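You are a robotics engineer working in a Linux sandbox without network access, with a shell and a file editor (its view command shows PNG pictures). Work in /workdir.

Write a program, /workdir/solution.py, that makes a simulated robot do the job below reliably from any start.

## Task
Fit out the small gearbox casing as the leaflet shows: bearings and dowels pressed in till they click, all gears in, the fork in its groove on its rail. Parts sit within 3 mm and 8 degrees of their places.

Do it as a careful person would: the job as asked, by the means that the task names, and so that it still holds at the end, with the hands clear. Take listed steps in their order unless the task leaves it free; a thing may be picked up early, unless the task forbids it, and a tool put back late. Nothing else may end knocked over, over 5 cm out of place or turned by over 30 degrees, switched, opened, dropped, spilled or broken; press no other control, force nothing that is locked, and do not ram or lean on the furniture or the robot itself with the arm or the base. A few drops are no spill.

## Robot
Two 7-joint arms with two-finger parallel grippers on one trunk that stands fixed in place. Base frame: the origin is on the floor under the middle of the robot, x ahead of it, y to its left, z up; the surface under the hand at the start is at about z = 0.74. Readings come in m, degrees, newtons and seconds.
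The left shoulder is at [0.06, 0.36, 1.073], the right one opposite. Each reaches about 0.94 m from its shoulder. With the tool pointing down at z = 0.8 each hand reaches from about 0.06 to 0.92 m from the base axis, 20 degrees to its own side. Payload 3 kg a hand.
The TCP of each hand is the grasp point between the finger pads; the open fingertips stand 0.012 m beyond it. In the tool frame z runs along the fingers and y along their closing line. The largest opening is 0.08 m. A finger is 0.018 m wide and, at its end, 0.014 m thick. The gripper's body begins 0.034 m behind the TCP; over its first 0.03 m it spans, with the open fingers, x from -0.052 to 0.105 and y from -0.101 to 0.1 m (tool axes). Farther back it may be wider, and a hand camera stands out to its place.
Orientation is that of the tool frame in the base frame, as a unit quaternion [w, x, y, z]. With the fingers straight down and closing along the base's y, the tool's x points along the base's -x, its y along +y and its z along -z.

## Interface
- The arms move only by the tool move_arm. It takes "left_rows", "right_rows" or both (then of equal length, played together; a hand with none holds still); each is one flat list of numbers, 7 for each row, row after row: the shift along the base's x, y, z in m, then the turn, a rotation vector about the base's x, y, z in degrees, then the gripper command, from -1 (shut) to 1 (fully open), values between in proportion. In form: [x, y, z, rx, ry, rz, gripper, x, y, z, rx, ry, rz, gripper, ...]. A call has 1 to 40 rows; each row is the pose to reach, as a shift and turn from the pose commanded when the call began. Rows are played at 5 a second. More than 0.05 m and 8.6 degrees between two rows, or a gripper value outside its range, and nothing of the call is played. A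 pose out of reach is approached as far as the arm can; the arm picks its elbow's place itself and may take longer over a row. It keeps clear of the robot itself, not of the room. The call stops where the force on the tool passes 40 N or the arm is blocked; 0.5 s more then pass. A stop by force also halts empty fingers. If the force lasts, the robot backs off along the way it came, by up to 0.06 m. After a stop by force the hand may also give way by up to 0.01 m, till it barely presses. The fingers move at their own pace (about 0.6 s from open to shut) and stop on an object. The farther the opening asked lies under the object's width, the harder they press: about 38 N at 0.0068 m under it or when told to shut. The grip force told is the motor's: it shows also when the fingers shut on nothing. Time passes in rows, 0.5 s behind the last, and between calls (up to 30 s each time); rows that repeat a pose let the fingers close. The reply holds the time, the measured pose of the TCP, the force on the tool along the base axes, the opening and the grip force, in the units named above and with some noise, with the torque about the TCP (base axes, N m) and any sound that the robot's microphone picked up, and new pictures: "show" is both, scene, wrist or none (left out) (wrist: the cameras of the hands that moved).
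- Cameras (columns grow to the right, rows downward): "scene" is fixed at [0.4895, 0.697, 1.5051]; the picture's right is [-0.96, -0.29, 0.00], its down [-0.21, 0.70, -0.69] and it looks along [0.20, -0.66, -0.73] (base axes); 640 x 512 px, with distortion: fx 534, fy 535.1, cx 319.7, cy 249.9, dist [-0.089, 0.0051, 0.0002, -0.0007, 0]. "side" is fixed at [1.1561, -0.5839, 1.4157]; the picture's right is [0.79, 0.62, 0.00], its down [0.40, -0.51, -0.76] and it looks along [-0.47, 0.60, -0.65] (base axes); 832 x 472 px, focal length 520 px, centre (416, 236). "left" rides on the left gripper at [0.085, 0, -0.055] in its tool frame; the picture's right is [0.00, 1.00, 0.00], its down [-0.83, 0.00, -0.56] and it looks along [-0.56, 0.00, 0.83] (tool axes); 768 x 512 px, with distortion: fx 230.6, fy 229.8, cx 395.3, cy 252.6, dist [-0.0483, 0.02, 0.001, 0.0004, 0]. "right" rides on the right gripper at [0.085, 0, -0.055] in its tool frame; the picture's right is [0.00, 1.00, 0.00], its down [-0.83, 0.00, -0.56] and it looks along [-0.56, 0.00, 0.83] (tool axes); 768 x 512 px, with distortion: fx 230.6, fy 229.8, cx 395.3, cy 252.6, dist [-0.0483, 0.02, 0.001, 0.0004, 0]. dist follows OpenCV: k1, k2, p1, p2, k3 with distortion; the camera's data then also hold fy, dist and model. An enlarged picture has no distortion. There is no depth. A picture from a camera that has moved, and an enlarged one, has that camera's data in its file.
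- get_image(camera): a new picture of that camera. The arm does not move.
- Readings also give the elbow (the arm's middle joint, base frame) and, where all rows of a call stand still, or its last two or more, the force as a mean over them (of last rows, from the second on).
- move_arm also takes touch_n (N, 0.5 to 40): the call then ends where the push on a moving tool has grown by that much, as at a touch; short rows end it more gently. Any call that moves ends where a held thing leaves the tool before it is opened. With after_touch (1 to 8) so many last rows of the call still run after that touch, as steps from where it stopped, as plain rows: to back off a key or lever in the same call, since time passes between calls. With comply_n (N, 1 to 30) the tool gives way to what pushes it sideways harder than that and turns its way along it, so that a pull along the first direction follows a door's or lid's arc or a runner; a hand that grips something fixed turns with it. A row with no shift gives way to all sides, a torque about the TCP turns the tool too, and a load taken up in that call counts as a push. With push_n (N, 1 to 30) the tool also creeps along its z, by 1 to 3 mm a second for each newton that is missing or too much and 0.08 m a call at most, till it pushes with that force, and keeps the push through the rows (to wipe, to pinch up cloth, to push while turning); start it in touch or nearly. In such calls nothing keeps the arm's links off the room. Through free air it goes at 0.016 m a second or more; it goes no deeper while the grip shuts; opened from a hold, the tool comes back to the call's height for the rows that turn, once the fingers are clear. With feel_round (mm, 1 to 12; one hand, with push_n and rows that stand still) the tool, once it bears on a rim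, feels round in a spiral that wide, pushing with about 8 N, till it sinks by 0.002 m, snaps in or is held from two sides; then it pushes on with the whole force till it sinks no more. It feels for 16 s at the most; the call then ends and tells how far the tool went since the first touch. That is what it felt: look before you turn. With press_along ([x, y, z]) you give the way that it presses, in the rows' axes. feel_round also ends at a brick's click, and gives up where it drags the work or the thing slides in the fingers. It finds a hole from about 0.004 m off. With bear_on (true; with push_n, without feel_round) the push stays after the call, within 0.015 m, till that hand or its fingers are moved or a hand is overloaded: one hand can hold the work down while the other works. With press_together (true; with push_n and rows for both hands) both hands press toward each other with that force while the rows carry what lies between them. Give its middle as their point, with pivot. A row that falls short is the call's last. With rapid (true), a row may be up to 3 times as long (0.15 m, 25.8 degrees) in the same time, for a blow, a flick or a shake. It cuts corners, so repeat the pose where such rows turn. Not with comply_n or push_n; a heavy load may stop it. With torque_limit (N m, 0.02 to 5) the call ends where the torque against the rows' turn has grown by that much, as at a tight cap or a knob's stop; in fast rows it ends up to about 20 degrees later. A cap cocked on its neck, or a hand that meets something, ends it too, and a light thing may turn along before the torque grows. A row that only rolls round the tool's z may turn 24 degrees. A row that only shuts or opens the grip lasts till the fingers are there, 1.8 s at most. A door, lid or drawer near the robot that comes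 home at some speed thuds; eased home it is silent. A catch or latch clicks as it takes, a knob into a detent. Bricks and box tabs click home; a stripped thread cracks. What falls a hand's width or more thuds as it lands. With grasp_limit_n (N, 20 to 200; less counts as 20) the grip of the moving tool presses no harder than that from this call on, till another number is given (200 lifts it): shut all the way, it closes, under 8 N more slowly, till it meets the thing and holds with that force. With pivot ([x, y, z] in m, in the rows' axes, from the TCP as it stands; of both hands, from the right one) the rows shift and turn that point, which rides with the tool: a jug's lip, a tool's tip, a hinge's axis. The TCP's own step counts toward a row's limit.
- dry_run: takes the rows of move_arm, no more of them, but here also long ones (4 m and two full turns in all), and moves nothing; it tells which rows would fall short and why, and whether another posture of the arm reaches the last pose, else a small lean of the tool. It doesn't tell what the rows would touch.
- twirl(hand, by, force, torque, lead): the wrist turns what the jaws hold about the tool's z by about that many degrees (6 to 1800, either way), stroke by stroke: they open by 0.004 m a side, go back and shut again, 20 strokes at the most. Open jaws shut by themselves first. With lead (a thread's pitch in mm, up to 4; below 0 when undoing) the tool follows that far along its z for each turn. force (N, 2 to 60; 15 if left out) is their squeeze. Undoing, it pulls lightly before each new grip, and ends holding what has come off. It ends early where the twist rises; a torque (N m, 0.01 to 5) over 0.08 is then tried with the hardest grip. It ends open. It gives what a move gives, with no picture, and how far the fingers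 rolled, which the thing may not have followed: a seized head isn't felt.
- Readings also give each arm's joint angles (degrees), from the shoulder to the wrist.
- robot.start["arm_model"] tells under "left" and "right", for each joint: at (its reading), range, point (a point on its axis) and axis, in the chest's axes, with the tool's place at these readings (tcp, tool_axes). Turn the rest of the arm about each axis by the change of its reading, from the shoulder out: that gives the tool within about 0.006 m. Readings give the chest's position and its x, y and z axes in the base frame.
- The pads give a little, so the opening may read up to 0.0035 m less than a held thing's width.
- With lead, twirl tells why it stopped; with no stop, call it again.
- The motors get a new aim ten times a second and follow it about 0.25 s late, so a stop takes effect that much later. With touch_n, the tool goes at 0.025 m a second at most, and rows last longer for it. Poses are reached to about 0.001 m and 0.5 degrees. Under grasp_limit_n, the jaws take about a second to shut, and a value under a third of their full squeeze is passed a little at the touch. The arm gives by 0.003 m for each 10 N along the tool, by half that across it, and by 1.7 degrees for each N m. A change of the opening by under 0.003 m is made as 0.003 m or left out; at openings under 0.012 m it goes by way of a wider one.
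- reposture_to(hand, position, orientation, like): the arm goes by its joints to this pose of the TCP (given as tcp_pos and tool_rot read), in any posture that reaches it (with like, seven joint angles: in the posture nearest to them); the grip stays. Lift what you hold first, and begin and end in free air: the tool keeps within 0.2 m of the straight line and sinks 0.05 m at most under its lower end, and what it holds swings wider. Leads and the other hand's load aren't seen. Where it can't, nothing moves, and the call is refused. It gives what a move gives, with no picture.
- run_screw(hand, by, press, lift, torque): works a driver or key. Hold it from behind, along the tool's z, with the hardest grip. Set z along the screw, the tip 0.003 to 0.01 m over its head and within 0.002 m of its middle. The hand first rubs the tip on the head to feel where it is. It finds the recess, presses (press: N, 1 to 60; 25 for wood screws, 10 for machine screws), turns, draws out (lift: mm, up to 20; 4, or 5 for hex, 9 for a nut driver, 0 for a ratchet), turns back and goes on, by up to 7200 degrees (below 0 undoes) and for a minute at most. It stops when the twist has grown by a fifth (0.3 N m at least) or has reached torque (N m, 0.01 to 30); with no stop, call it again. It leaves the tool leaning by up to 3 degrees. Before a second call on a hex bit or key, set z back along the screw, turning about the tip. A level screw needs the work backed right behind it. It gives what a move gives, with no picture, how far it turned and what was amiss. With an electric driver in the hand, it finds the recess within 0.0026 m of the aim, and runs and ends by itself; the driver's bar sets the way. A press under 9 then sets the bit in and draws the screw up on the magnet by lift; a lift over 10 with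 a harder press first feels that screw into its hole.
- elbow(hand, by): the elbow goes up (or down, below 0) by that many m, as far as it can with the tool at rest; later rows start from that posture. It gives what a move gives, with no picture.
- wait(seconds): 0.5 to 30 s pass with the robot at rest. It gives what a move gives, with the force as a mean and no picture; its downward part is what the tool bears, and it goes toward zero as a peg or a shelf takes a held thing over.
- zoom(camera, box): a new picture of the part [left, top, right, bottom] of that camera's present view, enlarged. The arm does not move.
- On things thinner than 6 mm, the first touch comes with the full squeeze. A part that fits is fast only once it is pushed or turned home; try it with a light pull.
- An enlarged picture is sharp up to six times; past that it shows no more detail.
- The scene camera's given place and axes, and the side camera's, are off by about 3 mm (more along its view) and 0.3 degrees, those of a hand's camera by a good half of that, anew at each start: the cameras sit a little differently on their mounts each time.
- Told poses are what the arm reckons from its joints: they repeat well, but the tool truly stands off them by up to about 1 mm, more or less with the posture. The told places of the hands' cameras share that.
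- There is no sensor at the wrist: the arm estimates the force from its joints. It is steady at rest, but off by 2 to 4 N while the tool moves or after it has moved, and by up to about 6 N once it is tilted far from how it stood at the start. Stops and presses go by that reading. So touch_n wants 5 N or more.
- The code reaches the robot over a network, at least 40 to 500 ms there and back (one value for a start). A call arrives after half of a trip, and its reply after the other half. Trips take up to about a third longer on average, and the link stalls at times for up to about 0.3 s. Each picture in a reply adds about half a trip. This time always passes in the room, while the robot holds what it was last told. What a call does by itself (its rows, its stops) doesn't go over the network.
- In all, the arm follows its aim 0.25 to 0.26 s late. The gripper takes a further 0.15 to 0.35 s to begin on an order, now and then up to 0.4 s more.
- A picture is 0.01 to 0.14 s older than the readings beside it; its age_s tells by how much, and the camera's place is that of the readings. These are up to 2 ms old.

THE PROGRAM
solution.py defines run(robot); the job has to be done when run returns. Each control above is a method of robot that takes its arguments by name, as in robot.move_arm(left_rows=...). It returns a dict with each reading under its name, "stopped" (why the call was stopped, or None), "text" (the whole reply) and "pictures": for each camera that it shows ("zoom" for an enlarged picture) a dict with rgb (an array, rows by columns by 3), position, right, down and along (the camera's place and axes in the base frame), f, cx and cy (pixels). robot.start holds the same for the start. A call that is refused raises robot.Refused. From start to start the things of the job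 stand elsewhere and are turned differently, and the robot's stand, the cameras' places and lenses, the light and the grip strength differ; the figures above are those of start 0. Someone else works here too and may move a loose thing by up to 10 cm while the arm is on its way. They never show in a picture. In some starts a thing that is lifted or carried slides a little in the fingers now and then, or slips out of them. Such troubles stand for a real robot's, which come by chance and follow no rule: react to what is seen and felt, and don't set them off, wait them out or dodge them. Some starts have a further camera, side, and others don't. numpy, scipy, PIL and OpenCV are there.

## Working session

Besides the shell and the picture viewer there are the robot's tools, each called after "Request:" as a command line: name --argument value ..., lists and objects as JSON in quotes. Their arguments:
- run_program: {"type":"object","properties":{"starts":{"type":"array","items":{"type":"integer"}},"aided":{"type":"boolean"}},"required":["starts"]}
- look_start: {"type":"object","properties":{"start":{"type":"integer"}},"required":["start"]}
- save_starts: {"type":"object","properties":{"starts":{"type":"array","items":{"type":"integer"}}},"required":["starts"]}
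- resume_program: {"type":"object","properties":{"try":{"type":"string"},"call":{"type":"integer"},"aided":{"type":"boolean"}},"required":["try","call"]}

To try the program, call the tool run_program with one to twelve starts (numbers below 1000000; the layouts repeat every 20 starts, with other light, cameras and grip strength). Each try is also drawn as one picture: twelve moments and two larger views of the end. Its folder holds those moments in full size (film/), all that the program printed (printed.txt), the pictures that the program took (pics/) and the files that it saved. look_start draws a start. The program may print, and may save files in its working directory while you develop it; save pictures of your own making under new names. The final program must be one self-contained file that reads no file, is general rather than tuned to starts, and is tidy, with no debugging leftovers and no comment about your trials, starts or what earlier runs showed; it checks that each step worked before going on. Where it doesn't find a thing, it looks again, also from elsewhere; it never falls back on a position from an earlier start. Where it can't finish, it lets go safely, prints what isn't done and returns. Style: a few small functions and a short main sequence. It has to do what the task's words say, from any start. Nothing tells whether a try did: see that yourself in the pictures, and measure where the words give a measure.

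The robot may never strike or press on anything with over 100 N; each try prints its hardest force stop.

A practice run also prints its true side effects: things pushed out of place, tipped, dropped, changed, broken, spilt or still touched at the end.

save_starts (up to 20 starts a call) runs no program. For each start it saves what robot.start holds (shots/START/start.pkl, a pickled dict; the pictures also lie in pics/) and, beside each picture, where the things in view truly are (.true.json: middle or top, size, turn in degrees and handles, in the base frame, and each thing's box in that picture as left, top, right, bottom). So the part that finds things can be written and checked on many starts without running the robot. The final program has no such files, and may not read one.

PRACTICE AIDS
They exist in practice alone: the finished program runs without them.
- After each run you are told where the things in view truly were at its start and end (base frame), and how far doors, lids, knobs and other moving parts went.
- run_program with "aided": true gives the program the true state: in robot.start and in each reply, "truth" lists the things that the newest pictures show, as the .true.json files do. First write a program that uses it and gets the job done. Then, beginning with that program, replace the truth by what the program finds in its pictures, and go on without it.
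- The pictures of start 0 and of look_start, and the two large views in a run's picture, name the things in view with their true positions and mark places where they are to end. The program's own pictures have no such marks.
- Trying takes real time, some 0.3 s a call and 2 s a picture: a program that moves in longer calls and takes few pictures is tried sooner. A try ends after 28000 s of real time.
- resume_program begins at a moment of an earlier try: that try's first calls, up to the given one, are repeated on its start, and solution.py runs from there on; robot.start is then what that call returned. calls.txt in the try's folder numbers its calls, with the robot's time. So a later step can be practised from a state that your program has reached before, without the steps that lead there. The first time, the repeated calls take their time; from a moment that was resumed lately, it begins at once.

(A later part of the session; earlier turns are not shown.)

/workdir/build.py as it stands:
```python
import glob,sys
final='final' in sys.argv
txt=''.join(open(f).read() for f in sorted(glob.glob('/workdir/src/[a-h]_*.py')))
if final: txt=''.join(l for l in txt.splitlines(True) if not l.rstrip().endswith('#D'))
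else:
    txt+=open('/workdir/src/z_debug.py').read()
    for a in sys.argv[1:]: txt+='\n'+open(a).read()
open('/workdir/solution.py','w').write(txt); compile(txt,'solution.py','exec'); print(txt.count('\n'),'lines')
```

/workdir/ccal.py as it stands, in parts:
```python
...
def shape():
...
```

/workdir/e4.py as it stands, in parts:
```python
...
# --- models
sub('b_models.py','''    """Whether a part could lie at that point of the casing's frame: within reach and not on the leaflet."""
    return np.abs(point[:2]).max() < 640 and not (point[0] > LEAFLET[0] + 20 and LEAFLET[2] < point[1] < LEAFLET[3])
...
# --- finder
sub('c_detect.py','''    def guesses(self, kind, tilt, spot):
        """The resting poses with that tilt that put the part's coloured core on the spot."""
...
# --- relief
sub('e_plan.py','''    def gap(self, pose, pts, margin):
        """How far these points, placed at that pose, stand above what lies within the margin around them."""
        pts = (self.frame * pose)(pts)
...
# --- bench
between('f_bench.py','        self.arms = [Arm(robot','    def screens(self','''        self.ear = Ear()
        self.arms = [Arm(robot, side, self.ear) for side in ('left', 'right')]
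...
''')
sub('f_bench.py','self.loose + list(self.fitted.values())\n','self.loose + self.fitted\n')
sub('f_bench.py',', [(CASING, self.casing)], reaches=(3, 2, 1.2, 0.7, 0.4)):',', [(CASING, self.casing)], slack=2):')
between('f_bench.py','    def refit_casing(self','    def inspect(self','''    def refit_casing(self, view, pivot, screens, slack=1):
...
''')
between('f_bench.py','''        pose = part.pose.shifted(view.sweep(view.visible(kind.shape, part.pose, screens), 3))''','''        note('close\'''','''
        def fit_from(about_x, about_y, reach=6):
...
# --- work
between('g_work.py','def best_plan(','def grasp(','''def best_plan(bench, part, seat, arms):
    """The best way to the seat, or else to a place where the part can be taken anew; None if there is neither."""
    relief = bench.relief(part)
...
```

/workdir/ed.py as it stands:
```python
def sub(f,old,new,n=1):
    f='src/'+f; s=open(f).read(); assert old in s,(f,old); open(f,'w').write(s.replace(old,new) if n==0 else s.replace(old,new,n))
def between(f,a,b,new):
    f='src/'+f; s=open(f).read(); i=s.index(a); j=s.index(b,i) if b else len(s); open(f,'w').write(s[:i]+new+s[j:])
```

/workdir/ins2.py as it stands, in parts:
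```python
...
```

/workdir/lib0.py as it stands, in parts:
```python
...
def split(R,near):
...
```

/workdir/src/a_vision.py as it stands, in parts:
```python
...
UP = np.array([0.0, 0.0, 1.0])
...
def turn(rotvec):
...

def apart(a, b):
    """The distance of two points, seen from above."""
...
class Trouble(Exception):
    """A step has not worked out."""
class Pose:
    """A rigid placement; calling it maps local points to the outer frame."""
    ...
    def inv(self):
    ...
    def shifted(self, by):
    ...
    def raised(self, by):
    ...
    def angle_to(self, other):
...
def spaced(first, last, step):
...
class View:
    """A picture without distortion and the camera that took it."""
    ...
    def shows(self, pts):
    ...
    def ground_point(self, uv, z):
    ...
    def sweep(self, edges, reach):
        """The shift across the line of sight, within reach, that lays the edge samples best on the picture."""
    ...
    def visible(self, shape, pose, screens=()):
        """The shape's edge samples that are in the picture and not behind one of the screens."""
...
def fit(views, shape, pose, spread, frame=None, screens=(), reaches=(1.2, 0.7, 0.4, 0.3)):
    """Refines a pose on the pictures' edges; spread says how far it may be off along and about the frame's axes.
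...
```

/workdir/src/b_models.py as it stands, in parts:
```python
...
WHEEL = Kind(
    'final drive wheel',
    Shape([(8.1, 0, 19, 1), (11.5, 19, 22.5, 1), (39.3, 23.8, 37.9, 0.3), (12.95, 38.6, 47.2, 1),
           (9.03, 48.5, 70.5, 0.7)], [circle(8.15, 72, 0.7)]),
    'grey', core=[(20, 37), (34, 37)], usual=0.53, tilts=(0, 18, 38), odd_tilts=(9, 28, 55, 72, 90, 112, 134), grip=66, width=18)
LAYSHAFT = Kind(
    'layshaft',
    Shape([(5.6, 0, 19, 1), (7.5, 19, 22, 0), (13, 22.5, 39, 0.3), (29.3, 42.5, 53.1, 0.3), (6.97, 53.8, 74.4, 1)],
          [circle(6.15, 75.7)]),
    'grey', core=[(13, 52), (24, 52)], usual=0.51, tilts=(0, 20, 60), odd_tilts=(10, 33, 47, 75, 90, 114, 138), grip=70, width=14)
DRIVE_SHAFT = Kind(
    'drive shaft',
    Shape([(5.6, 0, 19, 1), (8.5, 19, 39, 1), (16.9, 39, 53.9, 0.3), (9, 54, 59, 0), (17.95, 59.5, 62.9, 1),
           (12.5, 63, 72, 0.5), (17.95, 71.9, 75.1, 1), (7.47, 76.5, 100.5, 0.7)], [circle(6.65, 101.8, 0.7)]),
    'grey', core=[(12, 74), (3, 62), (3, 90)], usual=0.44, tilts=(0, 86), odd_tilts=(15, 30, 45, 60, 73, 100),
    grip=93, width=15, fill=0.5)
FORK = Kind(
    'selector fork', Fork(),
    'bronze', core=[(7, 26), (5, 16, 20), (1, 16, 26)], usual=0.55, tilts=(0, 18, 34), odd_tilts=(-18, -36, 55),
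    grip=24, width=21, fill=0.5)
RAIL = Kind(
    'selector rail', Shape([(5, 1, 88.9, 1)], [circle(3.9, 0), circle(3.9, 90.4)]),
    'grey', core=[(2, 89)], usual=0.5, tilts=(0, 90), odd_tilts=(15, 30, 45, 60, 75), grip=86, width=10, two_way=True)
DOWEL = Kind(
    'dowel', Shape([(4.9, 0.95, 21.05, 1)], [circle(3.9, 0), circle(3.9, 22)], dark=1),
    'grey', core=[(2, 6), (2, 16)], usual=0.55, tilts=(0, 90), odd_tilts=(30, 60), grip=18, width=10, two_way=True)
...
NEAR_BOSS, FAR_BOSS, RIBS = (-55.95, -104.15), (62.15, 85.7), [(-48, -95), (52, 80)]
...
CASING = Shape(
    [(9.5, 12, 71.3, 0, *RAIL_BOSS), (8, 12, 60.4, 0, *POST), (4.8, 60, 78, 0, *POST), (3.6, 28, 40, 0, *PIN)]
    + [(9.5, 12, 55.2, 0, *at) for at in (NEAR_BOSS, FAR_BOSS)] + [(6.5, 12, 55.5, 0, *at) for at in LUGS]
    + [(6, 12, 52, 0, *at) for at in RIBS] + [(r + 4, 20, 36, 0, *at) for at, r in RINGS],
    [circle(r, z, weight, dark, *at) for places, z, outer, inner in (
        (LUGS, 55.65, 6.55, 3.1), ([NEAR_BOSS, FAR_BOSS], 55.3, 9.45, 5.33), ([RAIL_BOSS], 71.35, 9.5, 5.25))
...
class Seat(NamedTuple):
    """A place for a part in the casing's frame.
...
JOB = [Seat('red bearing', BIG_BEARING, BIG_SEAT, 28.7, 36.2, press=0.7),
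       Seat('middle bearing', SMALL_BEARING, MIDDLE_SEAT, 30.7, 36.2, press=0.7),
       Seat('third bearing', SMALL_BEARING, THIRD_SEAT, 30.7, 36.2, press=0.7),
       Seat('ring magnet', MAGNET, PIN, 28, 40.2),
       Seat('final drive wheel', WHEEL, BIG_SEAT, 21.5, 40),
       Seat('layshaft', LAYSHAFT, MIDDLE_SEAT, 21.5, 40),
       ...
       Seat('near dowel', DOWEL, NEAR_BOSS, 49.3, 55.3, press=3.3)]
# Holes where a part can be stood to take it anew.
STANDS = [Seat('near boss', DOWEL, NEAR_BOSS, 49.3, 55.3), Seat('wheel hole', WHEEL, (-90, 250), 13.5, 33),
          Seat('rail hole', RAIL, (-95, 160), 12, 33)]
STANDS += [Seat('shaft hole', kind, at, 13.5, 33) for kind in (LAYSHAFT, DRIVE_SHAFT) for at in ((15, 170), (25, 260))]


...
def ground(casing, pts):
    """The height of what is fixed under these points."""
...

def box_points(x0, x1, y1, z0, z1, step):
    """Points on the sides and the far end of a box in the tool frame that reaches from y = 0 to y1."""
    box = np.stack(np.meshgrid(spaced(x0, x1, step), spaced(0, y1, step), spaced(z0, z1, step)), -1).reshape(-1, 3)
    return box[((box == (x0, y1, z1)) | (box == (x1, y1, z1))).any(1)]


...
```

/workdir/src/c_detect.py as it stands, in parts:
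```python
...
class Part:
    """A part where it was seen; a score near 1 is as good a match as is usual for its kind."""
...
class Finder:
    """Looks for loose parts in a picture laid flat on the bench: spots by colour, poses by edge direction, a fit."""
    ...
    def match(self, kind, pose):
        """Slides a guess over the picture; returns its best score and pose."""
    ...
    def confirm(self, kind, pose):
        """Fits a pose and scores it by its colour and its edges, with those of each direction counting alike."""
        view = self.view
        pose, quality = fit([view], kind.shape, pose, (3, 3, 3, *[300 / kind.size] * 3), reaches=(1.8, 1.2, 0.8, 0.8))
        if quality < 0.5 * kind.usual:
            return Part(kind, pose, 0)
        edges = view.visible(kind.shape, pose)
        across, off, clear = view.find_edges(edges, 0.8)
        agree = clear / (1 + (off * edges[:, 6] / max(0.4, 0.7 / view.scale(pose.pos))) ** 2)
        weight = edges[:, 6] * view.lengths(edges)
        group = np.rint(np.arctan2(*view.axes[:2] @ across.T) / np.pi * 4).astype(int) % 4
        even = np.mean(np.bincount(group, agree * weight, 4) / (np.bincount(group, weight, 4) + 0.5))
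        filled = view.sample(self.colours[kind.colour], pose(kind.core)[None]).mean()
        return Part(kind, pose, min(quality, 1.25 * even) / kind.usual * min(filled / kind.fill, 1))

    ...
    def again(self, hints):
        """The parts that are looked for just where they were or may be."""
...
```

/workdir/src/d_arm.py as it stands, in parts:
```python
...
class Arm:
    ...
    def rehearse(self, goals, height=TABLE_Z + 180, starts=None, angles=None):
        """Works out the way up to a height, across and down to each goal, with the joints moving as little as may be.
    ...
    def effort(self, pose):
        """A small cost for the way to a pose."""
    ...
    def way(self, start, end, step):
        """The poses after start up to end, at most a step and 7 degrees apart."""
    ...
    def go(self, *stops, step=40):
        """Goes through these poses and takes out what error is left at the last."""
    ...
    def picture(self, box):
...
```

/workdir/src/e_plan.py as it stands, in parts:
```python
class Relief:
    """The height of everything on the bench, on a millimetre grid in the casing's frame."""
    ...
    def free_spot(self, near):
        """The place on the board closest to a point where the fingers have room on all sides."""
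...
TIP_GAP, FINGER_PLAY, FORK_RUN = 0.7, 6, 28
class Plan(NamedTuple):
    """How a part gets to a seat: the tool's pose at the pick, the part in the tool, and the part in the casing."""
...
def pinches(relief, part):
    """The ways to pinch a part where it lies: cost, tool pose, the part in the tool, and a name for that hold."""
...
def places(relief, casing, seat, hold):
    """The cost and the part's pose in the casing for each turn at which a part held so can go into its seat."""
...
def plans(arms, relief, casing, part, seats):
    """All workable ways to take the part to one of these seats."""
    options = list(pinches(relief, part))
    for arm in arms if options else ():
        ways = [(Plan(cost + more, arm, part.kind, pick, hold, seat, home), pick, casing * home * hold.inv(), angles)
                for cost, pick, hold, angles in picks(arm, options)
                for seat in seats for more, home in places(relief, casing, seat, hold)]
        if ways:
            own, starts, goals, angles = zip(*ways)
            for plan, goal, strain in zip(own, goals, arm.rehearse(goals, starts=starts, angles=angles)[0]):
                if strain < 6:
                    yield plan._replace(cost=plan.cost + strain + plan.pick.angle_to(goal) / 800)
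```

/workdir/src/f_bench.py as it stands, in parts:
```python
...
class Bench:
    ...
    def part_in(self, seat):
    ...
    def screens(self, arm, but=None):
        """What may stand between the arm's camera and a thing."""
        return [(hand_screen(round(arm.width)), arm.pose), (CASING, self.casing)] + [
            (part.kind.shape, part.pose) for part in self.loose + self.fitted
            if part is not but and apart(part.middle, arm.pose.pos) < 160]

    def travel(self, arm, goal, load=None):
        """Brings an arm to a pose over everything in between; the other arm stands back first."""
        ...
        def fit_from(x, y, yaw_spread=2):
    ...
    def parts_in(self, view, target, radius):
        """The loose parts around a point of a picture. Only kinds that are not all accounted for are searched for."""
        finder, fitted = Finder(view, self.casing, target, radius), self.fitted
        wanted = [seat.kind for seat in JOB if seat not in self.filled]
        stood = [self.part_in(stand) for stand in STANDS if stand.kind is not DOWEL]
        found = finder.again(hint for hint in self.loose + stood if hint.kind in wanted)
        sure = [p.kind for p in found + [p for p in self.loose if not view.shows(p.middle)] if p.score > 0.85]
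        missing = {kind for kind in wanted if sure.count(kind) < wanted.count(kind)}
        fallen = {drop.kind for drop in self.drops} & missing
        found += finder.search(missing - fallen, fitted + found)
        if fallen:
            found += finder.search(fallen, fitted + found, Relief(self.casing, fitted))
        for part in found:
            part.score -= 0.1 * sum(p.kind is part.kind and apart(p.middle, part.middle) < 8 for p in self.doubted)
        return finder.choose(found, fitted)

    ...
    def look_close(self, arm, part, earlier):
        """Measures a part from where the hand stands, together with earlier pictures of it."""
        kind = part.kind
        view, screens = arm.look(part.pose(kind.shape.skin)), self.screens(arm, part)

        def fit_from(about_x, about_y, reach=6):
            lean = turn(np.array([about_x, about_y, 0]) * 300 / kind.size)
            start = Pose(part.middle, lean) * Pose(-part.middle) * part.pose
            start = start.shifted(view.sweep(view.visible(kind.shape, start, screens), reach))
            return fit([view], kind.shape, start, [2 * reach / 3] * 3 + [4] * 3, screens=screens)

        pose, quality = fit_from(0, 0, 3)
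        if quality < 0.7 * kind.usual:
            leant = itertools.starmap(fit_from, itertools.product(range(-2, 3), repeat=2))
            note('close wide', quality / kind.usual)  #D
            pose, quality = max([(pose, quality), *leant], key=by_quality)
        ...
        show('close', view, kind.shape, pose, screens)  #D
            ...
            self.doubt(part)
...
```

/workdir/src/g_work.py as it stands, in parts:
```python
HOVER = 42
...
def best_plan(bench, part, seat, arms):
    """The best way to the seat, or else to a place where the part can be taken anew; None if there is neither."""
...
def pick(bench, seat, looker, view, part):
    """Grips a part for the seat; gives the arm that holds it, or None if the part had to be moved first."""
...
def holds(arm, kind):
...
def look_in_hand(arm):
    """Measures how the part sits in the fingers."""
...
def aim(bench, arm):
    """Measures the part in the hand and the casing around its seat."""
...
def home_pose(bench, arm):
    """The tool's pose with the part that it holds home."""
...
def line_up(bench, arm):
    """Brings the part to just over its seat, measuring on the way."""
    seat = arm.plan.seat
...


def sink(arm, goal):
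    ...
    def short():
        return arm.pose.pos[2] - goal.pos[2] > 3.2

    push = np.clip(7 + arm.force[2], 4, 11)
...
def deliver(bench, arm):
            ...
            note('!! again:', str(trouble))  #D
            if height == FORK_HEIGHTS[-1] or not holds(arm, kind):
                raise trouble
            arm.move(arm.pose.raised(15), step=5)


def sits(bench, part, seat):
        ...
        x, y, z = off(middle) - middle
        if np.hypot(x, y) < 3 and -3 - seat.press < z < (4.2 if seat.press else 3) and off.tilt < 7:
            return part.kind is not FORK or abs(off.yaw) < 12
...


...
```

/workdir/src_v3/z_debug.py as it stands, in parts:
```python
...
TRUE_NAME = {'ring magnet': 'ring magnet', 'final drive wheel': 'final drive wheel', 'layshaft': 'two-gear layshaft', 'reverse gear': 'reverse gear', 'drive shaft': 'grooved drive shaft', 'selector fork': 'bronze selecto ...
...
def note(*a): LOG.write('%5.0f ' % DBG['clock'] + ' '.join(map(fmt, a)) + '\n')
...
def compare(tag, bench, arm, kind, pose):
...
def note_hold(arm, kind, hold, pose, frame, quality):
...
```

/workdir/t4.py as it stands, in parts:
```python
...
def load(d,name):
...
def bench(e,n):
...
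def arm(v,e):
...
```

View /workdir/m1.png

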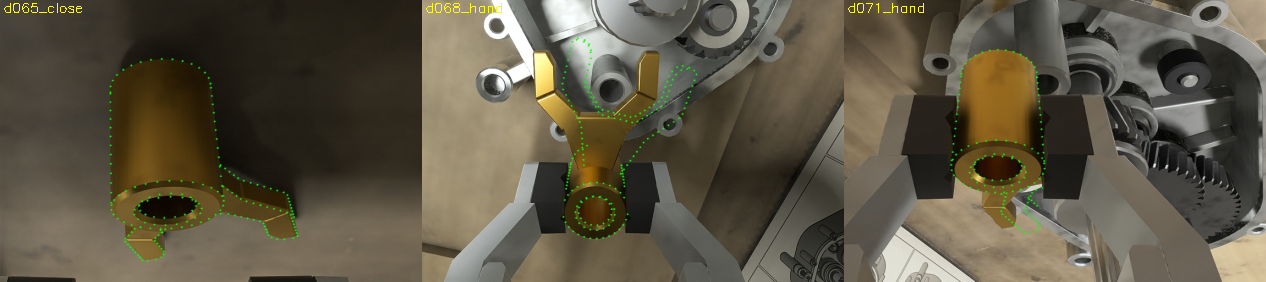

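```bash
cd /workdir && export OMP_NUM_THREADS=1 OPENBLAS_NUM_THREADS=1; cat > e5.py <<'E'
from ed import *
sub('b_models.py','''# Holes where a part can be stood to take it anew.
STANDS = [Seat('near boss', DOWEL, NEAR_BOSS, 49.3, 55.3), Seat('wheel hole', WHEEL, (-90, 250), 13.5, 33),
          Seat('rail hole', RAIL, (-95, 160), 12, 33)]
STANDS += [Seat('shaft hole', kind, at, 13.5, 33) for kind in (LAYSHAFT, DRIVE_SHAFT) for at in ((15, 170), (25, 260))]
''','''# The holes in the board's blocks, and the places where a part can be stood to take it anew.
HOLES = [Seat('wheel hole', WHEEL, (-90, 250), 13.5, 33), Seat('rail hole', RAIL, (-95, 160), 12, 33)]
HOLES += [Seat('shaft hole', kind, at, 13.5, 33) for kind in (LAYSHAFT, DRIVE_SHAFT) for at in ((15, 170), (25, 260))]
STANDS = HOLES + [Seat('near boss', DOWEL, NEAR_BOSS, 49.3, 55.3)]
HOLES += [Seat('dowel hole', DOWEL, (x, -275), 12, 20) for x in (-70, -120)]
''')
sub('b_models.py','''def box_points(''','''class Blocks:
    """The board and what is fixed on it, as a shape that hides what stands down in its holes."""

    @staticmethod
    def hides(pts, _):
        return pts[:, 2] < ground(Pose(), pts) - 3


def box_points(''')
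sub('f_bench.py','[self.part_in(stand) for stand in STANDS if stand.kind is not DOWEL]','[self.part_in(hole) for hole in HOLES]')
sub('f_bench.py','''(CASING, self.casing)] + [
            (part.kind''','''(CASING, self.casing), (Blocks, self.casing)] + [
            (part.kind''')
sub('c_detect.py','''        view = self.view
        pose, quality = fit([view], kind.shape, pose, (3, 3, 3, *[300 / kind.size] * 3), reaches=(1.8, 1.2, 0.8, 0.8))
        if quality < 0.5 * kind.usual:
            return Part(kind, pose, 0)
        edges = view.visible(kind.shape, pose)
''','''        view, spread, screens = self.view, [3] * 3 + [300 / kind.size] * 3, [(Blocks, self.casing)]
        pose, quality = fit([view], kind.shape, pose, spread, screens=screens, reaches=(1.8, 1.2, 0.8, 0.8))
        edges = view.visible(kind.shape, pose, screens)
        if quality < 0.5 * kind.usual or len(edges) < 15:
            return Part(kind, pose, 0)
''')
between('f_bench.py','''        def fit_from(about_x''','''        note('close\'''','''        def fit_from(about_x, about_y, reach=6):
            lean = turn(np.array([about_x, about_y, 0]) * 300 / kind.size)
            start = Pose(part.middle, lean) * Pose(-part.middle) * part.pose
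            start = start.shifted(view.sweep(view.visible(kind.shape, start, screens), reach))
            return fit([view], kind.shape, start, [2 * reach / 3] * 3 + [4] * 3, screens=screens)

        def borne_out(result):
            return result[1] + sum(fit([other], kind.shape, result[0], [0.3] * 6, screens=screens[1:], reaches=(0.8,))[1]
                                   for other in earlier)

        pose, quality = fit_from(0, 0, 3)
        if quality < 0.7 * kind.usual:
            leant = itertools.starmap(fit_from, itertools.product(range(-2, 3), repeat=2))
            note('close wide', quality / kind.usual)  #D
            pose, quality = max([(pose, quality), *leant], key=borne_out)
''')
sub('e_plan.py','''def plans(arms, relief, casing, part, seats):
    """All workable ways to take the part to one of these seats."""
    options = list(pinches(relief, part))
''','''def plans(arms, options, relief, casing, seats):
    """All workable ways to take a part by one of these pinches to one of these seats."""
''')
sub('e_plan.py','arm, part.kind, pick, hold, seat, home)','arm, seat.kind, pick, hold, seat, home)')
between('g_work.py','''    relief = bench.relief(part)
    stands =''','''    plan = min(options''','''    ways = list(pinches(bench.relief(part), part))
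    others = [other for other in bench.loose if other is not part]
    relief = Relief(bench.casing, others + bench.fitted)
    stands = [s for s in STANDS if s.kind is part.kind and s.at != seat.at
              and all(apart(p.middle, bench.casing(s.entry)) > 25 for p in bench.loose)]
    options = list(plans(arms, ways, relief, bench.casing, [seat] + stands))
    if not options and part.kind.flat:
        x, y, z = bench.casing.inv()(relief.free_spot(part.middle))
        options = plans(arms, ways, relief, bench.casing, [Seat('board', part.kind, (x, y), z, z + 18)])
''')
between('g_work.py','''    if plan:
        arm, plan.arm.opening''','''    if not plan:''','''    views = {looker: [view]}
    for _ in range(3):
        if plan:
            arm, expected, plan.arm.opening = plan.arm, part.pose, kind.width + FINGER_PLAY
            bench.travel(arm, plan.pick.raised(HOVER))
            views[arm] = [bench.look_close(arm, part, views.get(arm, []))]
            plan = best_plan(bench, part, seat, [arm])
            if np.linalg.norm(part.pose(kind.shape.skin) - expected(kind.shape.skin), axis=1).max() < 9:
                break
''')
sub('f_bench.py','''        compare('part', self, arm, kind, pose)  #D
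''','''        compare('part', self, arm, kind, pose)  #D
        return view
''')
sub('f_bench.py','together with earlier pictures of it."""','together with earlier pictures; gives the new picture."""')
between('g_work.py','''    def fit_from(x=0, z=0, pitch=0):''','''    note_hold(''','''    def fit_from(x=0, z=0, pitch=0, spin=0):
        slide = Pose((x, 0, z), turn((0, pitch, 0)) @ turn(spin * UP))
        found, share = fit([view], kind.shape, frame * slide * frame.inv() * arm.pose * hold,
                           (0.6, 0.15, 0.8, 0.2, 1, 3), frame, screens)
        return found, share * (1 - abs(pitch) / 250)

    pose, quality = fit_from()
    if quality < 0.9 * kind.usual:
        most = max(24, 1000 / kind.size)
        slides = [*itertools.product((-2, 0, 2), range(-9, 7, 3), spaced(-most, most, 4.5))]
        if kind is FORK:
            slides += itertools.product([0], (-3, 0, 3), (-4, 0, 4), range(-25, 26, 5))
        pose, quality = max([(pose, 1.15 * quality), *itertools.starmap(fit_from, slides)], key=by_quality)
''')
between('g_work.py','def line_up(','''    arm.go(home_pose(bench, arm).shifted(over).raised(45), step=10)''','''def replan(bench, arm):
    """Chooses anew how the part is turned in its seat, for the way it now sits in the fingers."""
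    plan, options = arm.plan, []
    for cost, home in places(bench.relief(), bench.casing, plan.seat, plan.hold):
        tool = bench.casing * home * plan.hold.inv()
        options.append((cost + arm.rehearse([tool])[0][0] + arm.effort(tool), home))
    cost, home = min(options, key=lambda option: option[0], default=(np.inf, None))
    arm.plan = plan._replace(home=home if cost < 10 else None)
    note('replan', cost)  #D
    if arm.plan.home is None:
        raise Trouble(f'the {plan.kind.name} has turned too far in the fingers')


def line_up(bench, arm):
    """Brings the part to just over its seat, measuring on the way."""
    seat = arm.plan.seat
    over = (seat.mouth - seat.foot) * UP - FORK_RUN * (seat.kind is FORK) * bench.casing.rot[:, 1]
    for _ in range(3):
        held = arm.plan.hold
        bench.travel(arm, home_pose(bench, arm).shifted(over).raised(45), held(seat.kind.shape.skin))
        aim(bench, arm)
        if held.angle_to(arm.plan.hold) < 7:
            break
        replan(bench, arm)
''')
sub('g_work.py','or not holds(arm, kind):\n                raise trouble','or not holds(arm, kind) or arm.plan.home is None:\n                raise trouble')
E
python e5.py && python build.py && cat > t5.py <<'E'
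from t4 import *
KINDS={k.name:k for k in {s.kind for s in JOB}}
def near_truth(e,kind,pose):
    c=pose([20,0,14] if kind is FORK else [0,0,round(kind.shape.height+0.6)/2])
    T=[t for t in e['truth'] if t['name']==TRUE_NAME[kind.name]]
    if not T: return None
    t=min(T,key=lambda t:np.linalg.norm(np.array(t['centre'])*1000-c)); tt=min(t['tilt'],180-t['tilt'])
    return np.linalg.norm(c-np.array(t['centre'])*1000), abs(min(pose.tilt,180-pose.tilt)-tt)
def loadall(d,tag):
    D=pickle.load(open(d+'/data.pkl','rb')); F=sorted(glob.glob(d+'/pics/*_zoom.png'))
    for name,e in D.items():
        if tag in name:
            v=View(dict(e['P'],rgb=cv2.imread(F[e['z']-1])[:,:,::-1].copy())); v.eye=e['eye']; yield name,v,e
if __name__=='__main__':
  S.note=S.note_hold=lambda *a:None
  if sys.argv[1]=='hand':
    n=0
    for d in sorted(glob.glob('runs/019_*')+glob.glob('runs/020_*')):
        for name,v,e in loadall(d,'hand'):
            kind=KINDS[e['hold'][0]]; a=arm(v,e); i=np.argmin([np.linalg.norm(t[0]-v.tool.pos) for t in e['tools']]); a.width=e['width'][i]
            a.plan=Plan(0,a,kind,None,Pose(*e['hold'][1]),None,None); look_in_hand(a); n+=1
            old,new=near_truth(e,kind,Pose(*e['pose'])),near_truth(e,kind,v.tool*a.plan.hold)
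            if old and (abs(old[0]-new[0])>0.8 or abs(old[1]-new[1])>2.5 or new[1]>5): print(d[5:],name,kind.name,'old %.1f %.0f new %.1f %.0f'%(*old,*new))
    print(n)
  else:
    for d in sorted(glob.glob('runs/020_*')):
        out=[]
        for name,v,e in loadall(d,'seen'):
            b=bench(e,0); H=[b.part_in(h) for h in HOLES if h.kind is DOWEL]
            if v.shows(H[0].middle) and apart(H[0].middle,v.ground_point((384,256),760))<200:
                f=Finder(v,b.casing,H[0].middle,60); out+=['%.2f'%p.score+'*'*int(p.score>.65)*1+('(%d,%d,%d t%d)'%(*b.casing.inv()(p.middle),p.pose.tilt) if p.score>.65 and len(out)<12 else '') for p in f.again(H) if p.score>0.55]
        print(d[5:],' '.join(out)[:200])
E
python t5.py holes & python t5.py hand > o1.txt; wait; cat o1.txt
```

```text
1734 lines
020_start50 
020_start51 
020_start54 
020_start55 
020_start60 
020_start61 
020_start63 
020_start64 
020_start66 
020_start69 
020_start77 0.98*(-74,-275,22 t3) 0.90*(-72,-275,22 t3) 1.04*(-73,-275,23 t3) 0.87*(-73,-275,22 t3) 1.23*(-72,-274,22 t5) 0.95*(-68,-274,22 t2) 0.90*(-71,-275,22 t11) 0.63 0.65*(-123,-274,24 t8) 0.66*(-120,-271,2
020_start79 
019_start45 d056_hand layshaft old 6.6 8 new 2.0 1
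019_start47 d082_hand dowel old 9.1 17 new 5.4 15
019_start47 d084_hand dowel old 5.8 15 new 5.7 16
019_start52 d098_hand dowel old 1.7 1 new 2.9 3
019_start54 d068_hand layshaft old 0.5 1 new 1.7 2
019_start55 d081_hand selector rail old 1.6 0 new 0.6 0
020_start55 d042_hand final drive wheel old 1.3 0 new 2.3 1
020_start61 d097_hand dowel old 0.8 1 new 1.9 1
020_start64 d066_hand selector fork old 4.7 0 new 0.5 0
020_start64 d068_hand selector fork old 4.1 0 new 1.1 0
020_start64 d070_hand selector fork old 4.2 0 new 0.8 0
020_start64 d072_hand selector fork old 4.2 0 new 0.6 0
020_start64 d074_hand selector fork old 4.1 1 new 1.1 1
020_start64 d076_hand selector fork old 3.8 1 new 2.2 1
020_start77 d051_hand layshaft old 1.9 0 new 0.8 2
020_start77 d100_hand dowel old 13.9 31 new 13.9 32
020_start77 d102_hand dowel old 5.8 44 new 11.9 20
020_start77 d104_hand dowel old 6.0 41 new 4.9 34
609
```

```bash
cd /workdir
python - <<'E'
import glob,re,collections,numpy as np
Q=collections.defaultdict(lambda:collections.defaultdict(list))
for d in sorted(glob.glob('runs/019_*')+glob.glob('runs/020_*')):
    seat=''
    for l in open(d+'/log.txt'):
        if '=====' in l: seat=l.split('=====')[1].strip().split()[-1]
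        w=l.split()
        if len(w)>2 and w[1]=='hold': Q['hold'][seat].append((float(w[2]),d[5:8]+d[-2:]))
        if len(w)>2 and w[1]=='check' and w[2]!='est': Q['check'][seat].append((float(w[2]),d[5:8]+d[-2:]))
        m=re.match(r'\s*\d+ close (?!wide)\D+ (\d\.\d\d) ',l)
        if m and float(m.group(1))>.5: Q['close'][seat].append((float(m.group(1)),d[5:8]+d[-2:]))
for t in Q:
    print(t,'; '.join('%s med %.2f low %s'%(k,np.median([a for a,_ in v]),' '.join('%.2f'%a for a,_ in sorted(v)[:(9 if k=='dowel' else 3)])) for k,v in Q[t].items()))
print(sorted(Q['hold']['dowel'])[:12])
E
python ins2.py 020 dowel | awk '{print $6,$10,$12}' | tr '\n' ';'; grep -c "feel_round" runs/020_*/log.txt | cut -d: -f2 | tr '\n' ' '
```

```text
close bearing med 1.15 low 0.98 1.04 1.05; magnet med 1.05 low 0.83 0.91 0.93; wheel med 0.88 low 0.77 0.82 0.82; layshaft med 0.85 low 0.66 0.70 0.72; gear med 0.95 low 0.79 0.85 0.85; shaft med 1.05 low 0.84 0.89 0.93; fork med 0.80 low 0.68 0.69 0.69; rail med 0.79 low 0.60 0.64 0.72; dowel med 1.01 low 0.51 0.51 0.73 0.73 0.74 0.75 0.80 0.80 0.82
hold bearing med 1.03 low 0.90 0.91 0.92; magnet med 1.02 low 0.90 0.91 0.93; wheel med 0.95 low 0.85 0.87 0.87; layshaft med 0.95 low 0.60 0.80 0.84; gear med 0.87 low 0.71 0.73 0.74; shaft med 0.97 low 0.84 0.91 0.92; fork med 0.91 low 0.41 0.55 0.56; rail med 0.98 low 0.75 0.78 0.79; dowel med 1.16 low 0.66 0.71 0.78 0.79 0.90 0.90 0.92 0.92 0.93
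check bearing med 1.24 low 0.47 0.50 1.09; magnet med 0.96 low 0.86 0.86 0.88; wheel med 0.96 low 0.86 0.89 0.90; layshaft med 1.01 low 0.88 0.96 0.96; gear med 1.02 low 0.90 0.92 0.94; shaft med 1.17 low 1.01 1.07 1.07; fork med 0.94 low 0.88 0.89 0.89; rail med 1.18 low 1.05 1.08 1.08; dowel med 1.17 low 0.47 0.54 0.82 0.82 0.88 0.90 0.92 0.93 0.94
[(0.66, '02077'), (0.71, '02077'), (0.78, '02077'), (0.79, '01947'), (0.9, '02061'), (0.9, '02064'), (0.92, '01956'), (0.92, '02066'), (0.93, '02069'), (0.94, '01947'), (0.96, '02079'), (0.98, '02060')]
2.00 803.0 179.00;2.19 802.0 1.00;2.75 802.0 180.00;2.70 803.0 180.00;1.99 802.0 2.00;-0.79 799.0 179.00;2.47 802.1 0.00;2.13 802.0 0.00;3.03 803.0 0.00;2.79 802.0 178.00;3.14 802.0 0.00;2.38 803.0 10.00;2.50 802.0 0.00;2.09 802.0 180.00;3.11 802.0 179.00;2.42 802.0 0.00;3.19 802.0 1.00;1.61 802.0 0.00;3.12 802.0 179.00;2.31 802.0 1.00;1.36 802.0 1.00;2.05 802.0 0.00;2.82 802.0 0.00;2.81 802.0 0.00;2.16 802.0 1.00;2.28 803.0 0.00;2.39 802.0 0.00;2.26 802.0 0.00;2.46 802.0 0.00;2.94 803.0 1.00;1.82 802.0 46.00;1.84 802.0 180.00;2.57 802.0 178.00;1.88 802.0 179.00;0 0 1 0 0 0 0 0 0 0 0 0 
```

```bash
cd /workdir && cat > e6.py <<'E'
from ed import *
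sub('g_work.py','''        return arm.pose.pos[2] - goal.pos[2] > 3.2
''','''        return arm.pose.pos[2] - goal.pos[2] > (3.9 if arm.plan.kind is DOWEL else 3.2)
''')
sub('g_work.py','(4.2 if seat.press else 3)','(min(seat.mouth - seat.foot - 1.2, 5) if seat.press else 3)')
E
python e6.py && python build.py
```

```text
1734 lines
```

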